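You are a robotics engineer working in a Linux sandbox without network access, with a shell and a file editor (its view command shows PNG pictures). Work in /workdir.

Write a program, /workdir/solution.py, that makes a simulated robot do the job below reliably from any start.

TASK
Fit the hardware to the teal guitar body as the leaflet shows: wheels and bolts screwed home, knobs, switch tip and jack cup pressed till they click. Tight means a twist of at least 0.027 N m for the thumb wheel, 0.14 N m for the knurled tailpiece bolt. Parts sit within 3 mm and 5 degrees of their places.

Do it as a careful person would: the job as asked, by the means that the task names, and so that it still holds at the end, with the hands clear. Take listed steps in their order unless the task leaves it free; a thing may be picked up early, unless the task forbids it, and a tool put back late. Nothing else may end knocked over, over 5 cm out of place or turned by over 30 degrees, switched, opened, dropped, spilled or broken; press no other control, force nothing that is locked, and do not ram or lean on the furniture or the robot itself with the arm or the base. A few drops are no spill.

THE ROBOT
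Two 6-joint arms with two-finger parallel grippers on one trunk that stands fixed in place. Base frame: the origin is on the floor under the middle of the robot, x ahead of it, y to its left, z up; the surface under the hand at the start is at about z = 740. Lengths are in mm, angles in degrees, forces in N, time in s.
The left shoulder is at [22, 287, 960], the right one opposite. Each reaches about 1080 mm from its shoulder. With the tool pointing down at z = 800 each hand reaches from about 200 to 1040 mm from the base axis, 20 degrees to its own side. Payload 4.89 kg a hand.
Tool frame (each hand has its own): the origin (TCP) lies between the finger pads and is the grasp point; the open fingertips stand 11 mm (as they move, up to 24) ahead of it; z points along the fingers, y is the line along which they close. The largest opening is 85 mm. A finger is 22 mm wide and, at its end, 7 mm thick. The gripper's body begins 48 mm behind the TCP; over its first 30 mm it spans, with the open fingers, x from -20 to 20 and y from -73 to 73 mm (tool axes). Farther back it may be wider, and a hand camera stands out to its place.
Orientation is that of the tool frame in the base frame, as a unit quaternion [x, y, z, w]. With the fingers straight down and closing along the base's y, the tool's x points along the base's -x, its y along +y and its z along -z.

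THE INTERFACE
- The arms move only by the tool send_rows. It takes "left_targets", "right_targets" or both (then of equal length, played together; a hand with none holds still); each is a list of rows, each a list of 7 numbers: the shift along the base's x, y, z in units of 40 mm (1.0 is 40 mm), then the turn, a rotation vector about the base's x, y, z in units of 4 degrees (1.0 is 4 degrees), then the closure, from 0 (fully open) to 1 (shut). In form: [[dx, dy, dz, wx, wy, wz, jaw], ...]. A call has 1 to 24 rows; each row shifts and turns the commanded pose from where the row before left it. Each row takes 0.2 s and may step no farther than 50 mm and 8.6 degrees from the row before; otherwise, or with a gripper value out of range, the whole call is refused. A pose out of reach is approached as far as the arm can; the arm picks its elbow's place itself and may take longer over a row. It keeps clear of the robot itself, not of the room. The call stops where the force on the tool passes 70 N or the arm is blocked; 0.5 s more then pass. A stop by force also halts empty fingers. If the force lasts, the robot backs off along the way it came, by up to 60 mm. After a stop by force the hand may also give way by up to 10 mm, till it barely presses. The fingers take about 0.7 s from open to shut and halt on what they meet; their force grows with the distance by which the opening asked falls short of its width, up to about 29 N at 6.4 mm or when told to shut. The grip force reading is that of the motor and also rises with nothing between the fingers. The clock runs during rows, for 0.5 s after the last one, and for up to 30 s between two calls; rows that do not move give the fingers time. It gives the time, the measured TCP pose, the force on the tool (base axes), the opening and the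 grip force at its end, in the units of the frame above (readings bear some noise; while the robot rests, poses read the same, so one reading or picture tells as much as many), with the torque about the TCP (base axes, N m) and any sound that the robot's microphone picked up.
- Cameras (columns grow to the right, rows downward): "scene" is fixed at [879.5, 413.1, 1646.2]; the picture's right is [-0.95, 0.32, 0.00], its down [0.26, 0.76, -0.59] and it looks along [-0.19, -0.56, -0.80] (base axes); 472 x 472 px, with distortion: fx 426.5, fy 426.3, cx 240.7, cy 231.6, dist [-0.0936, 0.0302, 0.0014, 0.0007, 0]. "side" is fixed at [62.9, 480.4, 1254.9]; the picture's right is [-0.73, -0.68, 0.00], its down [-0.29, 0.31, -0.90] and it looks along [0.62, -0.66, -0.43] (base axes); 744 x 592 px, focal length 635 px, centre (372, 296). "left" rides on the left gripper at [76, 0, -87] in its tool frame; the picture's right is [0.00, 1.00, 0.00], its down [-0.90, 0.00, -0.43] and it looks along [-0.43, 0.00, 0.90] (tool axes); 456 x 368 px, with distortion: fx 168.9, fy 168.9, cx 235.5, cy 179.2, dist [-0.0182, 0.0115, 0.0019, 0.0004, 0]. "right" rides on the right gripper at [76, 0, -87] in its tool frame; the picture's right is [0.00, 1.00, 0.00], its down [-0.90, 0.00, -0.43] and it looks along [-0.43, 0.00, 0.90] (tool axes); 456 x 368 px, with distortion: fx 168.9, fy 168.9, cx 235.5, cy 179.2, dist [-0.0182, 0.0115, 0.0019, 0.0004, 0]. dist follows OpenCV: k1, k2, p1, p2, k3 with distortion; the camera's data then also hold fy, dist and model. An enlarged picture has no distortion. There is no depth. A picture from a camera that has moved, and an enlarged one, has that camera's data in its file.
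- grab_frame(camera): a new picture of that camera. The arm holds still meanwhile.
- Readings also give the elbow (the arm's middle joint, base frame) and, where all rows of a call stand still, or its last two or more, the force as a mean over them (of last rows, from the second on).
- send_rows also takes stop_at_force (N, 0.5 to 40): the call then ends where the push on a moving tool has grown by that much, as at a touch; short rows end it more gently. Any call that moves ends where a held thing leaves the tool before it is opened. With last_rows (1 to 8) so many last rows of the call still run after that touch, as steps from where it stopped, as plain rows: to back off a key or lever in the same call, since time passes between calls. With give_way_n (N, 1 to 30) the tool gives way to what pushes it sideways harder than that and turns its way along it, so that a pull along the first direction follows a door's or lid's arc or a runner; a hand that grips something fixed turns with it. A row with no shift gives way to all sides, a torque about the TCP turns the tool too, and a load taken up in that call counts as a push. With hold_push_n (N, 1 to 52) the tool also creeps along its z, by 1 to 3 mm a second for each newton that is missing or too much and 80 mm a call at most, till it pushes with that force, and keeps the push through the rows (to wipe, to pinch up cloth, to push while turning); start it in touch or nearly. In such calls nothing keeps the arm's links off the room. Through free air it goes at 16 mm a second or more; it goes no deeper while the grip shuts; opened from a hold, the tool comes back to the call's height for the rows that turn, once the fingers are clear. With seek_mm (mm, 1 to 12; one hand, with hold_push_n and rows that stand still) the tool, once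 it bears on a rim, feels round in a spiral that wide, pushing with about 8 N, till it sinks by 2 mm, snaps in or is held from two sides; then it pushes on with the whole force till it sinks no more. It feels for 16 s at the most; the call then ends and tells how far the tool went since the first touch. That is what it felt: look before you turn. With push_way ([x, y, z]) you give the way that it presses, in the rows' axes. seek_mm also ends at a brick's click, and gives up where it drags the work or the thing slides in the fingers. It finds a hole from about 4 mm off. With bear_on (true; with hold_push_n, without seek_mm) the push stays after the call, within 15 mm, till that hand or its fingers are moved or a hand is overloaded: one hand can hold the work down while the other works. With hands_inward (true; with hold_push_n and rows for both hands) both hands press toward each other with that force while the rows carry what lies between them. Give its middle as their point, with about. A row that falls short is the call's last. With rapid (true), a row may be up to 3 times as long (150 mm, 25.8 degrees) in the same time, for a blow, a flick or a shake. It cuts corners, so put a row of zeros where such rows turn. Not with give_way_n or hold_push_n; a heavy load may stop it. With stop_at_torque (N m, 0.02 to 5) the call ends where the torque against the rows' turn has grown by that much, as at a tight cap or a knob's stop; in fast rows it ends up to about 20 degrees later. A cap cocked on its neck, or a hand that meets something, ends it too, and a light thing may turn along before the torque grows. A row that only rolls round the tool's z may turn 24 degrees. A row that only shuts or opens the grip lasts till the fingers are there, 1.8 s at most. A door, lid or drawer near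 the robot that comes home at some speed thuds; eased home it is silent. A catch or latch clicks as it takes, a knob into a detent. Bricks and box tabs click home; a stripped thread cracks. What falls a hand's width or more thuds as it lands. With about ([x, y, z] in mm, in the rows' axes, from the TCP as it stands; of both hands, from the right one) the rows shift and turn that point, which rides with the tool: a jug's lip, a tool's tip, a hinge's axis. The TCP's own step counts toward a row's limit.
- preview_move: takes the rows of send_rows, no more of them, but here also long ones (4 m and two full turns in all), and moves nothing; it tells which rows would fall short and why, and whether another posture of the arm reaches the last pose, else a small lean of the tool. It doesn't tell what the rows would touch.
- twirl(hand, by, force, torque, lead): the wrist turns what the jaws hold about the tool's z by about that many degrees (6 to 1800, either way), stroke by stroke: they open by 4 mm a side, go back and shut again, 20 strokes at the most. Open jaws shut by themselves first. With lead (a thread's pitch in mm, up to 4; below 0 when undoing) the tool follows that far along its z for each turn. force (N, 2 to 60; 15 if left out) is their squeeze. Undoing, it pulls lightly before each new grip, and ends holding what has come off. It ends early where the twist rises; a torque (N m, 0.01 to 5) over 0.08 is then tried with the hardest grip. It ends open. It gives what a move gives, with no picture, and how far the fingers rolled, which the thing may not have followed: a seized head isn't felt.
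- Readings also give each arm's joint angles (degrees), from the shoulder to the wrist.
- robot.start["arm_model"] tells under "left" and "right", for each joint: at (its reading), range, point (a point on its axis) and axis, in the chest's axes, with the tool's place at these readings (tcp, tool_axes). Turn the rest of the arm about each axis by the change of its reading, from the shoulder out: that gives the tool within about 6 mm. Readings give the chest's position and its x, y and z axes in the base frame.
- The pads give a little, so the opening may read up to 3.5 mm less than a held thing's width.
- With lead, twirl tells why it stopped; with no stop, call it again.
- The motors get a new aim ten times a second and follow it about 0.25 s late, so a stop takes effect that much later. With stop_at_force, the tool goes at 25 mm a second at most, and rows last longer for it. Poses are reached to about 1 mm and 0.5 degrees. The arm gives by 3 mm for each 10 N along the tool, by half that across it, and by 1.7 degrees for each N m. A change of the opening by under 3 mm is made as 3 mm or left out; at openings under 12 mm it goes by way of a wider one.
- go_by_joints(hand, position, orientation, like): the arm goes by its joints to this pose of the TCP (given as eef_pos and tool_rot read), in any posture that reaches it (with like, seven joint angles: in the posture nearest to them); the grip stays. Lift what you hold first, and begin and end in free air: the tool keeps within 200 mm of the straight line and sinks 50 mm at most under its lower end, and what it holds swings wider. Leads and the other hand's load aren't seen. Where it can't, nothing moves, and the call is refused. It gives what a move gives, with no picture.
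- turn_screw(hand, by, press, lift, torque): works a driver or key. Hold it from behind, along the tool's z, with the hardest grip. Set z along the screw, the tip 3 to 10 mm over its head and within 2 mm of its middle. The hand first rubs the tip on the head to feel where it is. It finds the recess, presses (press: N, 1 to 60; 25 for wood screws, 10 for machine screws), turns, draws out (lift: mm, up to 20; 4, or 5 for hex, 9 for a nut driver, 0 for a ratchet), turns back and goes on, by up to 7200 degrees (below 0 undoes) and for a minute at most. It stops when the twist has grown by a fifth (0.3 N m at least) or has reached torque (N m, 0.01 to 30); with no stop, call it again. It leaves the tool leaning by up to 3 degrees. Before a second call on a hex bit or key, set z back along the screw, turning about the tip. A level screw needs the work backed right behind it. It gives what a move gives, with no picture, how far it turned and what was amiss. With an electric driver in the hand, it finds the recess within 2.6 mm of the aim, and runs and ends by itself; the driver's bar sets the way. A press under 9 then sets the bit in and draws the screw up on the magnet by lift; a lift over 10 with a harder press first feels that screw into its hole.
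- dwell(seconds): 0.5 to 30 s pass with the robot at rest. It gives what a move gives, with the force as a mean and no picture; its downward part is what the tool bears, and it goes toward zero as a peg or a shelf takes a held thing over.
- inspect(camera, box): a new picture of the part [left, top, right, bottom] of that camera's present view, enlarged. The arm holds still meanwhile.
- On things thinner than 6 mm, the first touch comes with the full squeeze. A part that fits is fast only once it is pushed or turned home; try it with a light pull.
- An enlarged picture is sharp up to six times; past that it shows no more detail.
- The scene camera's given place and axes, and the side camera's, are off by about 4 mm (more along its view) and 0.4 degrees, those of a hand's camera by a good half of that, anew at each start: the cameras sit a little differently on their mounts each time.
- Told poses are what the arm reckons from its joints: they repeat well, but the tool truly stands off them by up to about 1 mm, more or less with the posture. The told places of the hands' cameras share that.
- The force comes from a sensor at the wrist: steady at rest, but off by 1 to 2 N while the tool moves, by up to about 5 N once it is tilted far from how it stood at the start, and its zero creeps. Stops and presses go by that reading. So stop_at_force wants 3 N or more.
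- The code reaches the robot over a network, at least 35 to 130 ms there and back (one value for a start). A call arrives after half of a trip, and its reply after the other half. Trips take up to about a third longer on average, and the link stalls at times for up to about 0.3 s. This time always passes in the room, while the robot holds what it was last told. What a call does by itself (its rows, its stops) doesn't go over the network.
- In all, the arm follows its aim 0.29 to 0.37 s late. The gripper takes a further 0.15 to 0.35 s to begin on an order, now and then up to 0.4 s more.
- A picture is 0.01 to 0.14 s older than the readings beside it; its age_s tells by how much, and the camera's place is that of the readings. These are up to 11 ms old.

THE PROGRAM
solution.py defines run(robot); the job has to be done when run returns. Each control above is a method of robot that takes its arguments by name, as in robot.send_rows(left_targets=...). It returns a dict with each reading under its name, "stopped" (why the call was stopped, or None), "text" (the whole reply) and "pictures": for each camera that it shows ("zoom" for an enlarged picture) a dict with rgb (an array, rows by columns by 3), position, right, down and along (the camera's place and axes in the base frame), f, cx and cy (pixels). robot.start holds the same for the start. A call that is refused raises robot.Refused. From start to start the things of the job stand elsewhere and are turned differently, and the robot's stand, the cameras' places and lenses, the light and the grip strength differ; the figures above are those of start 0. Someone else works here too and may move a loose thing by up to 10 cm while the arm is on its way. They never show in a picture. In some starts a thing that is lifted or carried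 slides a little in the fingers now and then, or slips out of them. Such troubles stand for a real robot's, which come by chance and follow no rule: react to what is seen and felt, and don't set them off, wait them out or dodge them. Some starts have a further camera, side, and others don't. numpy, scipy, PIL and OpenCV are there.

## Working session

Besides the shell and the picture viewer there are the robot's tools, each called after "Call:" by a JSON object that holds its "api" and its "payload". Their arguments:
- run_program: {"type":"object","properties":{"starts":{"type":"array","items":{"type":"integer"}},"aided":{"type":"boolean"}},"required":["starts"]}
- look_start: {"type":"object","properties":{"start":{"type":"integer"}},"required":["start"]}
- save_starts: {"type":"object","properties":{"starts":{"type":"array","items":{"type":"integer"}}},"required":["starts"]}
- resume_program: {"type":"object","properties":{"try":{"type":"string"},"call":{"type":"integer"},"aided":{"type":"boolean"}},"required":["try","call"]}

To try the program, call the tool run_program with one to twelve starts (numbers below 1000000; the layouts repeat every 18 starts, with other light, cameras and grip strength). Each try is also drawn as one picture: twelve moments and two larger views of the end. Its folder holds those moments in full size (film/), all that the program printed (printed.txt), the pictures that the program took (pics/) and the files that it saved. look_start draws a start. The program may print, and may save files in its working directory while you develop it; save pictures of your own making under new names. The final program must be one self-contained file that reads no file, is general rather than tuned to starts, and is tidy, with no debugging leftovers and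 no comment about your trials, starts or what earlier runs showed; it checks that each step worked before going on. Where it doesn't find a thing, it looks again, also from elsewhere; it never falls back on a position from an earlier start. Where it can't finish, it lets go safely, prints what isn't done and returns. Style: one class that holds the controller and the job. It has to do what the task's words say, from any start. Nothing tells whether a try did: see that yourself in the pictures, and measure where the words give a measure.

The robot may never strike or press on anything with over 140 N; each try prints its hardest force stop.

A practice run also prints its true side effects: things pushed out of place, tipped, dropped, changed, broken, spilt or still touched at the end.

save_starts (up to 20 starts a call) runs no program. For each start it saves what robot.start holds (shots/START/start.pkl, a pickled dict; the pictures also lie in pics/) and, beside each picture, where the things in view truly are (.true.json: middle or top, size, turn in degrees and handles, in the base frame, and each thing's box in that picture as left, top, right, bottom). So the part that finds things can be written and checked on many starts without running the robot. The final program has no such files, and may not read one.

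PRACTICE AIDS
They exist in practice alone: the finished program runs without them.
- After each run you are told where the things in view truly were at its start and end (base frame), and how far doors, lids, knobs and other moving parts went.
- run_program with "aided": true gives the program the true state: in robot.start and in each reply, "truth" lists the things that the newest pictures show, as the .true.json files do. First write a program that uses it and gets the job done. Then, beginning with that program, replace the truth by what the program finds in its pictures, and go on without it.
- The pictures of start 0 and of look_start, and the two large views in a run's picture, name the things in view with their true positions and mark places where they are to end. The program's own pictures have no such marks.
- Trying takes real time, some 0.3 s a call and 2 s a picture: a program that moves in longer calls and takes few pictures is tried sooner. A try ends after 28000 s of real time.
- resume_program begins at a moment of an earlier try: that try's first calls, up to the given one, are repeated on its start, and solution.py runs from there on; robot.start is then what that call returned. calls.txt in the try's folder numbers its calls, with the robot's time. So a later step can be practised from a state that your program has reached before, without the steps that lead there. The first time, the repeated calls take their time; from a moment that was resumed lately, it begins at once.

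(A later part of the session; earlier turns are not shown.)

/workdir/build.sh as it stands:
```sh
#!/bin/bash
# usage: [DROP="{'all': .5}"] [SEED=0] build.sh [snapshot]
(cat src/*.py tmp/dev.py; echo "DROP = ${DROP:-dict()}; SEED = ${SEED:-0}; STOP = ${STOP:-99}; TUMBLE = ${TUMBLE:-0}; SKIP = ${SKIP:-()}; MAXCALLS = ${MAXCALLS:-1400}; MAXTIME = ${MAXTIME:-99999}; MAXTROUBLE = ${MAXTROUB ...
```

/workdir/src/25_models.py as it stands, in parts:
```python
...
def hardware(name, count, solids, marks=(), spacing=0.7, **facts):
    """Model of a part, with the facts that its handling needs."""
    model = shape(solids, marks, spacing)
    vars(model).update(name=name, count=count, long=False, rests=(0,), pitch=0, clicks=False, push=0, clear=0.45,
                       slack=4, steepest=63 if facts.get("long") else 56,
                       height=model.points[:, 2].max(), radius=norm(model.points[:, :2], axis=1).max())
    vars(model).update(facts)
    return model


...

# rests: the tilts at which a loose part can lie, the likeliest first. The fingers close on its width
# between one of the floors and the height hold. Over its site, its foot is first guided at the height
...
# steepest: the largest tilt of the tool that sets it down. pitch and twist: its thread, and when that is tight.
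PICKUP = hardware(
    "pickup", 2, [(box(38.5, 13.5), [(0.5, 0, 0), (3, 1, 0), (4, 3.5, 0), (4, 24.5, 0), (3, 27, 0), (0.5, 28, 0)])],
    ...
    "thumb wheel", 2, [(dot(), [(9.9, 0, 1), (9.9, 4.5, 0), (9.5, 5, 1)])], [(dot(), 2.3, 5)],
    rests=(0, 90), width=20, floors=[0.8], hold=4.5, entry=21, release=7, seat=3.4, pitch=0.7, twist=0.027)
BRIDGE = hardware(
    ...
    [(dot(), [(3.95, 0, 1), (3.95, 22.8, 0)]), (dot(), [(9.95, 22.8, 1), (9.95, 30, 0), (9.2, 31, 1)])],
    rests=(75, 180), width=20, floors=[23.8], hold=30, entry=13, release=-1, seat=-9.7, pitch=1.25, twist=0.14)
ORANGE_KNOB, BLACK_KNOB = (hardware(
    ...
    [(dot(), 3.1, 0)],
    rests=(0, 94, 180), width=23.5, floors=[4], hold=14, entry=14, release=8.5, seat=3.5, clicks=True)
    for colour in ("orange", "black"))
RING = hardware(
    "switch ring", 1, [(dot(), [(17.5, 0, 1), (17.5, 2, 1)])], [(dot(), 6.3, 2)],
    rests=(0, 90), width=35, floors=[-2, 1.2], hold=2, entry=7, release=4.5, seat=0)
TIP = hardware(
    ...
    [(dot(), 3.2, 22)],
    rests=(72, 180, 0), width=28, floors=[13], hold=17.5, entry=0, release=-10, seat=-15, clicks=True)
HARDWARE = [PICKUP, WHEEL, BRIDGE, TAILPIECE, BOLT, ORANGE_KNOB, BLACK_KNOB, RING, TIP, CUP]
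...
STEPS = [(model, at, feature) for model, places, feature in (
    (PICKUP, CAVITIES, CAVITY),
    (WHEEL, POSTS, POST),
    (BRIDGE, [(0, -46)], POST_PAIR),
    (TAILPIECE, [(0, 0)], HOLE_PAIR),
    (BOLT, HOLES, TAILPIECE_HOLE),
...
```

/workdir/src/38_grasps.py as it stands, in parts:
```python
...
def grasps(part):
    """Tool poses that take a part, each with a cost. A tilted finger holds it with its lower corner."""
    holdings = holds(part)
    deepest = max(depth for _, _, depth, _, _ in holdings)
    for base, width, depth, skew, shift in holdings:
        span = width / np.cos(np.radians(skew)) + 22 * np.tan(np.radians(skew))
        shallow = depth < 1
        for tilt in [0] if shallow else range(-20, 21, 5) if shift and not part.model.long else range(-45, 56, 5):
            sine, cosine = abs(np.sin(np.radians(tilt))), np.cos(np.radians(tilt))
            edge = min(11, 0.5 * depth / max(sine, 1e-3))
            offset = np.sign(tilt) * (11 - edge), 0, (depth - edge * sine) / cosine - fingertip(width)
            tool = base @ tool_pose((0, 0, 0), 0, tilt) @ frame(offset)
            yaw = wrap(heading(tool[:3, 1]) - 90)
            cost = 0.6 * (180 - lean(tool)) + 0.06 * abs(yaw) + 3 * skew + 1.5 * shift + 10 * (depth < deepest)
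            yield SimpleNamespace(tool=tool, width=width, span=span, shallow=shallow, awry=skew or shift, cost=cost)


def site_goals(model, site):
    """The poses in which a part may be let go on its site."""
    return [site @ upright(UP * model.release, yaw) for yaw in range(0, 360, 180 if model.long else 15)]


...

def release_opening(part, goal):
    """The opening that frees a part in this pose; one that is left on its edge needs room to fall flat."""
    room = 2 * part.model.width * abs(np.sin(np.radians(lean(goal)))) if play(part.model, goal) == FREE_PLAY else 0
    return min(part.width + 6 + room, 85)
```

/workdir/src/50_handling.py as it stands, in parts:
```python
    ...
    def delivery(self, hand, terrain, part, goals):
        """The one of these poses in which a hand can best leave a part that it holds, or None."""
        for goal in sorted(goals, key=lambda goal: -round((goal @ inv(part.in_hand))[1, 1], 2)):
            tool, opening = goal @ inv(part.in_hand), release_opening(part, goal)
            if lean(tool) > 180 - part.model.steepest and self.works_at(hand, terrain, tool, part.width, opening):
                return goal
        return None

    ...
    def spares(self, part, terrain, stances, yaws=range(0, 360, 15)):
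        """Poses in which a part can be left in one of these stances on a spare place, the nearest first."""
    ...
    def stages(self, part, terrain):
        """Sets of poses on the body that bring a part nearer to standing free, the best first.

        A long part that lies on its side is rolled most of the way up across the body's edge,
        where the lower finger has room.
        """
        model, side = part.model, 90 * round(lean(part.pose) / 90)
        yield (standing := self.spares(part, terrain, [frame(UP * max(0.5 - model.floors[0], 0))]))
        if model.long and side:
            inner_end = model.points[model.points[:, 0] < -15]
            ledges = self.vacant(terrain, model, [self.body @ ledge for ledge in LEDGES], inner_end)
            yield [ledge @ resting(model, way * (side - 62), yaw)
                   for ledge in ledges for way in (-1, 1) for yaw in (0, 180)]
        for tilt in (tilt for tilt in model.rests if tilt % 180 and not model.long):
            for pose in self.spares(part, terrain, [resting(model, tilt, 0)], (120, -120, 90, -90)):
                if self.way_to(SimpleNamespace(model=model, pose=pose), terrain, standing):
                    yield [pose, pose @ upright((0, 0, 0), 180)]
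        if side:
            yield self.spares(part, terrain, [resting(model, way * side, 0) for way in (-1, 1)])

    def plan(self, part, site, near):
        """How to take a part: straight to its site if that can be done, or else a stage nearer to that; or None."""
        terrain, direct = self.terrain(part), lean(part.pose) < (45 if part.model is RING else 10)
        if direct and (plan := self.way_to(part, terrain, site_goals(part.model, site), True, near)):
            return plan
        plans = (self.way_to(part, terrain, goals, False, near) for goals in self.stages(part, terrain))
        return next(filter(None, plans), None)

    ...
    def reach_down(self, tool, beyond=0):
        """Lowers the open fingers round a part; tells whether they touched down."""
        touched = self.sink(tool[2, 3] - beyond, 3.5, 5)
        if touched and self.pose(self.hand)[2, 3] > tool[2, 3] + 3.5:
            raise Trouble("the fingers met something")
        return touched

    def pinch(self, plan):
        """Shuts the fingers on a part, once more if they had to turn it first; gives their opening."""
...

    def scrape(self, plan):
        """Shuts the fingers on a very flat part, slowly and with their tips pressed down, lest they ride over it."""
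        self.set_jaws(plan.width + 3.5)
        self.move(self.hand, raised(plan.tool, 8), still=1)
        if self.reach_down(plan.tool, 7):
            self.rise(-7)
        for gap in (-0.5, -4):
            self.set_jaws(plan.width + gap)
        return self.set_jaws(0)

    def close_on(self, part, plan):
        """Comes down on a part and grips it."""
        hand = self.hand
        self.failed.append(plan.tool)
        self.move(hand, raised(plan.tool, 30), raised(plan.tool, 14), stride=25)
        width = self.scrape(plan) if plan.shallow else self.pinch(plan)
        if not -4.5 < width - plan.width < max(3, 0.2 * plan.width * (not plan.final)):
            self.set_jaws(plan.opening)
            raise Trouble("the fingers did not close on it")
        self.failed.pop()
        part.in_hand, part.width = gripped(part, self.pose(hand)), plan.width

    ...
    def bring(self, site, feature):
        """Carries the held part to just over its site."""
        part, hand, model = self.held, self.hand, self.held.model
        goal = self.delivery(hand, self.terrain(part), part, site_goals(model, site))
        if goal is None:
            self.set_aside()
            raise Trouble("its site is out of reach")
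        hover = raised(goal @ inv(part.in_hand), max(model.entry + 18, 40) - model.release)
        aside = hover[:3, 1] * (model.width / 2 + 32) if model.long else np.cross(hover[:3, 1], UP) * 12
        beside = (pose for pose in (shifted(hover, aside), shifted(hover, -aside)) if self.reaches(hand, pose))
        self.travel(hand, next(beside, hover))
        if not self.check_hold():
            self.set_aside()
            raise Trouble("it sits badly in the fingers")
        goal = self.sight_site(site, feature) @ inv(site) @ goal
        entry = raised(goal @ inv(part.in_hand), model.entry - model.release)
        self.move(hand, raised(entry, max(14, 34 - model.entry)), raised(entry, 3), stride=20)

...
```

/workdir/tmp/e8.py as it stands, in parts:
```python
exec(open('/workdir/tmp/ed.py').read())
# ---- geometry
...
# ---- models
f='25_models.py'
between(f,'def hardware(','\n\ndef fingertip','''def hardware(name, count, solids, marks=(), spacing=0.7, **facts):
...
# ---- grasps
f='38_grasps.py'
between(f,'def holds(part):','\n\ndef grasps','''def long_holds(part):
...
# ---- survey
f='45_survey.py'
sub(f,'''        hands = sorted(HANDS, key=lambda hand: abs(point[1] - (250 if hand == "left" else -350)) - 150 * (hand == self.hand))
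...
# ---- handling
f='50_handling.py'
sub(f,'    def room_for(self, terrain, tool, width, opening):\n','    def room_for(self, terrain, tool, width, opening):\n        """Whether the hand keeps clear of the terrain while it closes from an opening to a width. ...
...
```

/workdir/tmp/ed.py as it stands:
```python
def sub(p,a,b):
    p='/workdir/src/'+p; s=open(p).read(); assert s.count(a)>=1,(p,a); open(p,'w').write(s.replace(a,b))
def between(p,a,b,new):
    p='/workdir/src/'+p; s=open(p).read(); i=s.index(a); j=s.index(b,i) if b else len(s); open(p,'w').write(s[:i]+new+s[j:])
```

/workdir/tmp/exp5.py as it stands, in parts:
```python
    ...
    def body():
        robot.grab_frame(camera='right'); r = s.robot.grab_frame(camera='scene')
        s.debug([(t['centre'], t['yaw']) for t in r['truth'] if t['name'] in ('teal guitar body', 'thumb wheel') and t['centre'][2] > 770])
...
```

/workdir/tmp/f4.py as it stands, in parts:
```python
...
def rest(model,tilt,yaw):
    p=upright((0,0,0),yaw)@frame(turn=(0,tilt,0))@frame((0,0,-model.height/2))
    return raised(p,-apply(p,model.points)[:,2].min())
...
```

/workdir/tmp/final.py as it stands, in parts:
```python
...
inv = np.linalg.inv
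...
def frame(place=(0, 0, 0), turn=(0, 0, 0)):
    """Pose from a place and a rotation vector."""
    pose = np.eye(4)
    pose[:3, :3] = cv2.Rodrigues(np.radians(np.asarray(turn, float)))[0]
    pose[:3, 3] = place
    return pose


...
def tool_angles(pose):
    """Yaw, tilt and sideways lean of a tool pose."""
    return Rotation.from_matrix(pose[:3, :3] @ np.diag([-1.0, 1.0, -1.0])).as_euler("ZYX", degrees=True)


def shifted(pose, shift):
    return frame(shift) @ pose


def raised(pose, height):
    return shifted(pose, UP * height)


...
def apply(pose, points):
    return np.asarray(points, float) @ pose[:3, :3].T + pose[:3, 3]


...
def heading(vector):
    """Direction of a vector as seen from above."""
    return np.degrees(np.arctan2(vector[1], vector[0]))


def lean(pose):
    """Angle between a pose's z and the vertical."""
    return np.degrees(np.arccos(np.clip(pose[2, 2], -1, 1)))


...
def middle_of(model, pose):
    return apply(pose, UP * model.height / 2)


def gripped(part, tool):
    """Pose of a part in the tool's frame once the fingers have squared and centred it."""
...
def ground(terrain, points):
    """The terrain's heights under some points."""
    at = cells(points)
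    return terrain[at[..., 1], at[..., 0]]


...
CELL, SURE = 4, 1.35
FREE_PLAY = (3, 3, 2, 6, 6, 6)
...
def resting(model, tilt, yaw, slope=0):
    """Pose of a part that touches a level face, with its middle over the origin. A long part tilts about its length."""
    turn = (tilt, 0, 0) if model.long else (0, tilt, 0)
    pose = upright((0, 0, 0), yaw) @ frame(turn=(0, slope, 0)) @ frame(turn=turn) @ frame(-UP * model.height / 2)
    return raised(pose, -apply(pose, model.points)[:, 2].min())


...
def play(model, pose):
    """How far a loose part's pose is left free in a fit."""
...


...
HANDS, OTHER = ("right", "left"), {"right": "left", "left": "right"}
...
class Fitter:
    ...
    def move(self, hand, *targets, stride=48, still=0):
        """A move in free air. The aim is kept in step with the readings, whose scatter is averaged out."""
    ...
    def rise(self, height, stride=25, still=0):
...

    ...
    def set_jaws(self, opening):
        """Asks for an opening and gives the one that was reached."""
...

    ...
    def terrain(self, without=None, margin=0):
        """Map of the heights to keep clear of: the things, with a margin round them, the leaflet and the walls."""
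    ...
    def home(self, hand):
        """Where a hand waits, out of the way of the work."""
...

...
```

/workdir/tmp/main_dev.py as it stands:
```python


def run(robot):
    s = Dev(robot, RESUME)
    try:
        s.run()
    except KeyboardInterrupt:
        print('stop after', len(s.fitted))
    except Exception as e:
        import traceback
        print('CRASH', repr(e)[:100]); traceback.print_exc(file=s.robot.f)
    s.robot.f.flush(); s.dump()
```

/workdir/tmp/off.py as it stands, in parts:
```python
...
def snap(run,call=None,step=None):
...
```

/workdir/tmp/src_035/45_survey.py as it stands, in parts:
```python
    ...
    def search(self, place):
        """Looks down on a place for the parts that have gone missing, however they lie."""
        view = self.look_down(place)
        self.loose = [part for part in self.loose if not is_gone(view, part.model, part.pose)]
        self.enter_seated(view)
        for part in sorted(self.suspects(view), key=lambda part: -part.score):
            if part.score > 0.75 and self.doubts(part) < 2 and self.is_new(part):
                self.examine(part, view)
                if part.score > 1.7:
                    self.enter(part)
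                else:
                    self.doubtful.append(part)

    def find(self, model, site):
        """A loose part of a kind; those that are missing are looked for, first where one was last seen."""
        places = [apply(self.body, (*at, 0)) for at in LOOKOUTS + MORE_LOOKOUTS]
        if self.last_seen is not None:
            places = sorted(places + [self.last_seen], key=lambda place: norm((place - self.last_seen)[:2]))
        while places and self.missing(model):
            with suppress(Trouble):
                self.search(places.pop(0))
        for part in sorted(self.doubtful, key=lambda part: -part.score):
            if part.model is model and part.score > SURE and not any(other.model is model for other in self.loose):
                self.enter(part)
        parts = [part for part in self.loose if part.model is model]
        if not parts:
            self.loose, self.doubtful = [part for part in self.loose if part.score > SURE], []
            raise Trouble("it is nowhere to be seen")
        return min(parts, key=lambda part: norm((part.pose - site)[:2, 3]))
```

```bash
cd /workdir; cp -r src tmp/src_039; cat > tmp/e.py <<'E'
exec(open('/workdir/tmp/ed.py').read())
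sub('25_models.py','''rests=(0,), pitch=0, clicks=False, push=0, clear=0.45,
                       slack=4, steepest''','''rests=(0,), topples=(), pitch=0, clicks=False, push=0,
                       clear=0.45, slack=4, steepest''')
between('25_models.py','# rests: the tilts','PICKUP = hardware','''# rests: the tilts at which a loose part can lie, the likeliest first. topples: tilts from which it falls to a
# more upright rest. The fingers close on its width between one of the floors and the height hold. Over its site,
# its foot is first guided at the height entry, is let go at the height release, after a push if it has one, and
# ends at the height seat. clear: how well a picture must bear out its edges. slack: how far off its site it may
# be seen. steepest: the largest tilt of the tool that sets it down. pitch and twist: its thread, and when that is tight.
''')
sub('25_models.py','''    rests=(0, 90), width=20, floors=[0.8], hold=4.5, entry=21, release=7, seat=3.4, pitch=0.7, twist=0.027)''',
'''    rests=(0, 90), topples=(20, 40), width=20, floors=[0.8], hold=4.5, entry=21, release=7, seat=3.4,
    pitch=0.7, twist=0.027)''')
sub('25_models.py','''    rests=(75, 180), width=20, floors=[23.8], hold=30, entry=13, release=-1, seat=-9.7, pitch=1.25, twist=0.14)''',
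'''    rests=(75, 180), topples=(100, 115), width=20, floors=[23.8], hold=30, entry=13, release=-1, seat=-9.7,
    pitch=1.25, twist=0.14)''')
sub('25_models.py','''    rests=(0, 94, 180), width=23.5, floors=[4], hold=14, entry=14, release=8.5, seat=3.5, clicks=True)''',
'''    rests=(0, 94, 180), topples=(20, 35, 110), width=23.5, floors=[4], hold=14, entry=14, release=8.5, seat=3.5,
    clicks=True)''')
sub('25_models.py','rests=(0, 90), width=35, floors=[-2, 1.2], hold=2, entry=7, release=4.5, seat=0)','rests=(0, 90), topples=(20, 40), width=35, floors=[-8, -4, -2, 1.2], hold=2, entry=7, release=4.6, seat=0)')
sub('25_models.py','rests=(72, 180, 0), width=28,','rests=(72, 180, 0), topples=(20, 100), width=28,')
sub('38_grasps.py','''    deepest = max(depth for _, _, depth, _, _ in holdings)
''','''    depths = sorted({depth for _, _, depth, _, _ in holdings}, reverse=True)
''')
sub('38_grasps.py','''        shallow = depth < 1
        for tilt in [0] if shallow else range(-20, 21, 5) if shift and not part.model.long else range(-45, 56, 5):
''','''        shallow, square = depth < 1, part.model is RING and depth < 5
        for tilt in [0] if square else range(-20, 21, 5) if shift and not part.model.long else range(-45, 56, 5):
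''')
sub('38_grasps.py','10 * (depth < deepest)','10 * depths.index(depth)')
between('38_grasps.py','def release_opening',None,'''def release_opening(part, goal):
    """The opening that frees a part in this pose; a long one that is left on its edge needs room to fall flat."""
    rolls_over = part.model.long and play(part.model, goal) == FREE_PLAY
    return min(part.width + 6 + 2 * rolls_over * part.model.width * abs(np.sin(np.radians(lean(goal)))), 85)
''')
sub('50_handling.py','0.5 - model.floors[0]','0.5 - min(model.floors)')
sub('50_handling.py','''        for tilt in (tilt for tilt in model.rests if tilt % 180 and not model.long):
''','''        for tilt in (tilt for tilt in model.topples if tilt < lean(part.pose) - 30):
            yield self.spares(part, terrain, [resting(model, way * tilt, 0) for way in (-1, 1)])
        for tilt in (tilt for tilt in model.rests if tilt % 180 and not model.long):
''')
sub('50_handling.py','''        where the lower finger has room.
''','''        where the lower finger has room. A round part is tilted just so far that it topples.
''')
sub('50_handling.py','goal = self.delivery(hand, self.terrain(part), part, site_goals(model, site))','goal = self.delivery(hand, self.terrain(part) - 1, part, site_goals(model, site))')
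sub('45_survey.py','part.score > 1.7','part.score > 1.5')
sub('45_survey.py',' and part.score > SURE and not any(other.model is model for other in self.loose):',' and part.score > SURE:')
E
python tmp/e.py; cat > tmp/t19.py <<'E'
exec(open('/workdir/tmp/off.py').read())
import time
from multiprocessing import Pool
def fall(m,g):
    L=lean(g); r=0 if L<60 else [t for t in m.rests if t%180][0] if L<130 else 180
    return shifted(resting(m,r,heading(g[:3,2]) if r%180 else 0),(*middle_of(m,g)[:2],785))
def job(a):
    run,name,m,tilt,seed=a; m=globals()[m]; rng=np.random.default_rng(seed)
    s=snap(run,step=name); s.hand='right'
    for h in HANDS: s.aim[h]=s.home(h)
    site=s.body@frame((*[at for mm,at,_ in STEPS if mm is m][0],0))
    part=[p for p in s.loose if p.model is m][0]; ter=s.terrain(part)
    while True:
        at=apply(s.body,(rng.uniform(-190,190),rng.uniform(-330,330),0))
        P=shifted(resting(m,tilt,rng.uniform(0,360)),(*at[:2],0)); g=ground(ter,apply(P,m.points))
        if g.max()-g.min()<0.5 and g.max()<786: break
    part.pose=raised(P,g.max()); out=f'{run[-3:]} {m.name[:14]:14} {(inv(s.body)@part.pose)[:3,3].round()} {tilt}'; t=time.time()
    for k in range(6):
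        pl=s.plan(part,site,False)
        if pl is None: out+=' NONE'; break
        ih=gripped(part,pl.tool); g=s.delivery(pl.hand,s.terrain(part),SimpleNamespace(model=m,in_hand=ih,width=pl.width),pl.goals)
        if pl.final: out+=' ok'; break
        out+=f' >{lean(g):.0f}({tool_angles(pl.tool)[1]:.0f},{tool_angles(g@inv(ih))[1]:.0f})'
        part.pose=fall(m,g) if play(m,g)==FREE_PLAY else raised(g,785-apply(g,m.points)[:,2].min())
    else: out+=' LOOP'
    return out+f' {time.time()-t:.0f}s'
if __name__=='__main__':
    runs=['033_start234','033_start244','033_start251','032_start231','033_start236']; jobs=[]
    kinds=[k for k in [('thumb wheel','WHEEL',(90,)),('tailpiece bolt','BOLT',(75,180)),('black knob','BLACK_KNOB',(94,180)),('switch ring','RING',(0,90)),('switch tip','TIP',(84,)),('jack cup','CUP',(72,180))] if len(sys.argv)<3 or k[1] in sys.argv[2:]]
    for name,m,tilts in kinds:
        for tilt in tilts:
            for k in range(int(sys.argv[1])): jobs.append((runs[k%5],name,m,tilt,len(jobs)))
    for r in Pool(2).imap(job,jobs): print(r,flush=True)
E
OMP_NUM_THREADS=1 timeout 560 python tmp/t19.py 5
```

```text
234 thumb wheel    [  50. -153.   10.] 90 >20(20,-50) ok 1s
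244 thumb wheel    [  3. 295. -35.] 90 >20(20,-50) ok 2s
251 thumb wheel    [ -92. -131.   10.] 90 >20(20,-50) ok 2s
231 thumb wheel    [-158. -171.  -32.] 90 >90(0,-0) >20(20,-50) ok 16s
236 thumb wheel    [166.   8. -32.] 90 NONE 13s
234 tailpiece bolt [131. 205. -25.] 75 >0(-35,40) ok 0s
244 tailpiece bolt [-38. 333. -41.] 75 >0(-40,35) ok 0s
251 tailpiece bolt [-192.  226.  -41.] 75 >0(55,-20) ok 0s
231 tailpiece bolt [-59. 308. -41.] 75 >0(55,-20) ok 0s
236 tailpiece bolt [ 153. -132.  -38.] 75 NONE 5s
234 tailpiece bolt [-133.    8.   31.] 180 >115(55,-10) >0(25,-50) ok 24s
244 tailpiece bolt [-141.   -0.   31.] 180 >115(55,-10) >0(25,-50) ok 16s
251 tailpiece bolt [  65. -254.   31.] 180 >115(55,-10) >0(55,-20) ok 5s
231 tailpiece bolt [ -91. -279.  -11.] 180 NONE 5s
236 tailpiece bolt [100. 143. -14.] 180 >115(50,-15) >75(0,0) >0(55,-20) ok 5s
234 black knob     [  91. -104.   13.] 94 >20(-40,34) ok 1s
244 black knob     [-66.  79.  13.] 94 >20(45,-29) ok 1s
251 black knob     [-27.  81.  13.] 94 >20(45,-29) ok 1s
231 black knob     [-37. 136. -32.] 94 >20(45,-29) ok 1s
236 black knob     [-29. 273. -32.] 94 >20(55,-19) ok 1s
234 black knob     [-84. -26.  16.] 180 >110(-45,25) >20(-45,29) ok 1s
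244 black knob     [107.  70.  16.] 180 >110(55,-15) >35(10,-49) ok 1s
251 black knob     [ 58. -27.  16.] 180 NONE 9s
231 black knob     [74. 93. 16.] 180 >110(55,-15) >20(50,-24) ok 1s
236 black knob     [-64. -63.  16.] 180 >110(-45,25) >20(-45,29) ok 1s
234 switch ring    [187. 189. -45.] 0 >0(0,-0) ok 1s
244 switch ring    [  51. -218.    0.] 0 ok 0s
251 switch ring    [  75. -123.    0.] 0 ok 0s
231 switch ring    [143. 298. -45.] 0 ok 0s
236 switch ring    [ -89. -245.    0.] 0 ok 0s
234 switch ring    [ 35. 187. -12.] 90 >90(-0,-0) >40(20,-30) ok 16s
244 switch ring    [-76.  60.  17.] 90 >40(20,-30) ok 3s
251 switch ring    [118. 304. -28.] 90 >40(20,-30) ok 4s
231 switch ring    [-22.  46.  17.] 90 >40(20,-30) ok 5s
236 switch ring    [-189.  245.  -28.] 90 >40(20,-30) ok 5s
234 switch tip     [-70. -24.   5.] 84 >84(0,-0) >0(55,-29) ok 1s
244 switch tip     [-128.  -62.    5.] 84 NONE 6s
251 switch tip     [  86. -122.    5.] 84 >84(-0,0) >0(55,-29) ok 1s
231 switch tip     [ 42. 283. -40.] 84 >84(0,-0) >0(55,-29) ok 1s
236 switch tip     [-5. 19.  5.] 84 >84(0,-0) >0(55,-29) ok 1s
234 jack cup       [ -70. -180.    9.] 72 NONE 4s
244 jack cup       [130. 222. -20.] 72 >0(-45,27) ok 0s
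251 jack cup       [ 97. -32.   9.] 72 >0(45,-27) ok 0s
231 jack cup       [127.  47.   9.] 72 >0(55,-17) ok 0s
236 jack cup       [-135. -166.  -33.] 72 >0(-40,32) ok 0s
234 jack cup       [118.   7.  22.] 180 >100(55,-25) >20(15,-37) ok 1s
244 jack cup       [ 46. 286. -23.] 180 >100(55,-25) >0(25,-47) ok 1s
251 jack cup       [-151.  308.  -23.] 180 >100(50,-30) >0(50,-22) ok 1s
231 jack cup       [-43.  63.  22.] 180 >100(55,-25) >0(55,-17) ok 1s
236 jack cup       [-52.  62.  22.] 180 >100(-45,35) >0(-45,27) ok 1s
```

```bash
cd /workdir; grep -h -e "foot switch ring" -e "felt switch ring" -e "again switch ring" runs/0[23]*/log.txt | awk '{printf "%s%s ", ($1=="foot"?"":"F"), $NF}'; echo; grep -h -A1 "foot switch ring" runs/03[23]*/log.txt | grep -c . ; grep -h "on site switch ring" runs/03[23]*/log.txt | awk '{printf "%s ", $(NF-2)}'
```

```text
2.86 6.96 3.21 3.48 2.94 2.75 3.16 3.3 3.51 3.28 6.02 3.44 2.93 3.07 3.03 3.2 2.94 2.68 6.34 2.84 3.16 3.0 6.69 3.03 2.94 
68
0.49] 0.59] 0.54] 0.86] ] 0.92] 0.74] 0.49] 0.72] 0.49] 0.55] ] 0.69] 0.43] 1.09] 0.85] 0.61] 0.57] 0.51] 0.56] 0.29] 1.02] 0.33] 
```

```bash
cd /workdir; cat > tmp/e.py <<'E'
exec(open('/workdir/tmp/ed.py').read())
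between('50_handling.py','    def scrape(','    def close_on(','''    def pinch_flat(self, plan):
        """Shuts the fingers on a flat part by steps, lest they ride over it; on a bare top their tips press down."""
        if plan.shallow:
            self.set_jaws(plan.width + 3.5)
            self.move(self.hand, raised(plan.tool, 8), still=1)
        if self.reach_down(plan.tool, 7 * plan.shallow):
            self.rise(-7 if plan.shallow else 1.2)
        for gap in (3.5, -0.5, -4):
            self.set_jaws(plan.width + gap)
        return self.set_jaws(0)

''')
sub('50_handling.py','self.scrape(plan) if plan.shallow else self.pinch(plan)','self.pinch_flat(plan) if part.model is RING else self.pinch(plan)')
E
python tmp/e.py; for r in 305 306 308; do W=135 tmp/lg.sh 039_start$r "step tailpiece bolt 0" "step switch ring 0" | grep -e DROP -e exam -e plan -e TROUB -e slide| grep -v -e purpose -e " 0.0 0.0 " | head -24; echo; done
```

```text
 plan right [0. 0. 0.] [743.94 119.65 790.41] 34.0 True 0.0
 DROPPED tailpiece bolt [580.9 -73.2 872.9]
[34] examine tailpiece bolt [582.87 -71.34 813.58] 1.29 0.7 0.75 1.25
 plan right [0. 0. 0.] [582.79 -71.66 845.46] 34.0 True 0.0
 plan right [0. 0. 0.] [512.01 150.52 767.47] 37.5 True 0.0
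 DROPPED tumbling orange knob [545.57 -43.8 836.35]
[45] examine orange knob [531.08 -75.8 798.52] 38.77 0.67 0.72 1.64
 plan right [-71.7 28.77 -0. ] [533.83 -84.11 818.44] 29.5 False 0.0
 TROUBLE the fingers met something
[51] examine orange knob [530.9 -76.14 798.92] 38.87 0.51 0.63 1.65
 plan right [-71.73 3.87 0. ] [532.43 -80.77 822.63] 29.5 False 0.0
 plan right [0. 0. 0.] [618.78 -1.89 812.46] 37.5 True 0.0
 plan right [60. 0. 0.] [614.53 221.94 767.47] 37.5 True 0.0
 DROPPED black knob [535.9 -62.1 852.9]
[64] examine black knob [552.88 -42.96 796.85] 94.0 0.6 0.64 1.42
 plan right [-16.87 0. 0. ] [550.95 -42.37 809.14] 37.5 False 90.0
[68] examine black knob [619.41 -2.38 796.43] 94.0 0.6 0.66 1.46
 slide right [597.55 -2.38 817.18] [30. 0. 0.] [0. 0. 0.] 0
 TROUBLE it lies too awkwardly
[73] examine black knob [647.12 -2.04 796.06] 94.0 0.65 0.7 1.44
 slide right [625.27 -2.04 816.81] [30. 0. 0.] [0. 0. 0.] 0
 TROUBLE it lies too awkwardly
[78] examine black knob [674.65 -2.12 796.35] 94.0 0.63 0.67 1.42
 slide right [652.79 -2.12 817.1 ] [30. 0. 0.] [0. 0. 0.] 0

 plan left [0. 0. 0.] [844.97 120.41 790.35] 34.0 True 0.0
 DROPPED tumbling tailpiece bolt [ 715.2 -234.96 829.02]
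[27] examine tailpiece bolt [747.52 -68.35 811.96] 34.19 0.13 0.0 1.01
[41] examine tailpiece bolt [729.74 410.05 748.22] 76.74 0.09 0.37 0.75
 plan left [0. 0. 0.] [844.68 170.43 790.33] 34.0 True 0.0
 plan left [0. 0. 0.] [574.73 170.9 767.47] 37.5 True 0.0
 DROPPED orange knob [ 624.2 -140.3 852.4]
[52] examine orange knob [ 632.14 -122.08 797.03] 94.0 0.62 0.69 1.45
 plan right [45.42 -0. -0. ] [ 636.34 -117.81 809.32] 37.5 False 90.0
[56] examine orange knob [ 690.95 -207.42 796.56] 94.0 0.67 0.72 1.59
 plan right [ 0.09 0. -0. ] [ 696.94 -207.41 808.84] 37.5 False 90.0
[60] examine orange knob [ 625.55 -290.39 796.91] 94.0 0.52 0.62 1.55
[62] examine tailpiece bolt [ 762.74 -463.58 774.5 ] 120.41 0.02 0.0 1.48
 plan right [-0.43 0. -0. ] [ 631.54 -290.43 809.2 ] 37.5 False 90.0
[66] examine orange knob [ 690.76 -210.06 796.74] 94.0 0.67 0.73 1.59
 plan right [ 0.4 -0. -0. ] [ 696.74 -210.02 809.03] 37.5 False 90.0
[70] examine orange knob [ 626.18 -289.53 797.01] 94.0 0.57 0.65 1.58
 plan right [ 0.98 0. -0. ] [ 632.17 -289.43 809.3 ] 37.5 False 90.0
 TROUBLE there is no good hold on it
[78] examine orange knob [ 690.29 -209.22 796.73] 94.0 0.6 0.67 1.6
 plan right [ 1.13 0. -0. ] [ 696.27 -209.1 809.02] 37.5 False 90.0
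[82] examine orange knob [ 626.08 -289.13 796.24] 94.0 0.41 0.53 1.57
[84] examine tailpiece bolt [ 761.46 -461.96 777.51] 120.27 0.02 0.0 1.51
[86] examine tailpiece bolt [ 756.04 -476.71 775.32] 75.63 0.05 0.0 1.37

 plan left [0. 0. 0.] [894.81 119.36 790.36] 34.0 True 0.0
 DROPPED tumbling tailpiece bolt [661.22 -25.3 842.64]
[41] examine tailpiece bolt [625.27 -70.86 792.56] 75.0 0.4 0.47 0.97
[46] examine tailpiece bolt [916.79 -6.1 750.79] 75.0 0.01 0.35 1.04
[49] examine tailpiece bolt [752.13 29.7 797.25] 65.66 0.02 0.0 1.45
[51] examine tailpiece bolt [755.81 49.48 796.17] 100.3 0.01 0.0 1.06
[54] examine tailpiece bolt [627.92 481.64 751.43] 103.71 0.14 0.0 0.9
[61] examine tailpiece bolt [915.2 476.57 745.37] 76.14 0.19 0.0 0.9
[64] examine tailpiece bolt [ 755.07 -341.88 788.69] 12.2 0.02 0.0 1.12
 plan left [0. 0. 0.] [894.92 169.44 790.4 ] 34.0 True 0.0
 plan left [0. 0. 0.] [646.88 217.27 767.39] 37.5 True 0.0
 DROPPED tumbling orange knob [768.36 50.45 830.76]
[77] examine orange knob [760. 21.01 793.38] 0.0 0.63 0.69 1.68
[79] examine tailpiece bolt [625.24 -72.04 792.44] 73.77 0.5 0.55 1.11
 plan left [0. 0. 0.] [760. 21.01 812.84] 37.5 True 0.0
 plan left [0. 0. 0.] [564.75 -35.31 767.43] 37.5 True 0.0
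 DROPPED black knob [672.6 -57.9 848.5]
[90] examine black knob [570.24 -38.27 748.53] 0.0 0.65 0.7 1.66
 plan right [0. 0. 0.] [570.24 -38.27 767.98] 37.5 True 0.0
```

```bash
cd /workdir; DROP="{'pickup': 0, 'tailpiece': 0, 'all': 1}" TUMBLE=.35 SKIP="(2,3,4,7,9,11)" MAXCALLS=1300 MAXTROUBLE=12 ./build.sh
```

```text
(no output)
```

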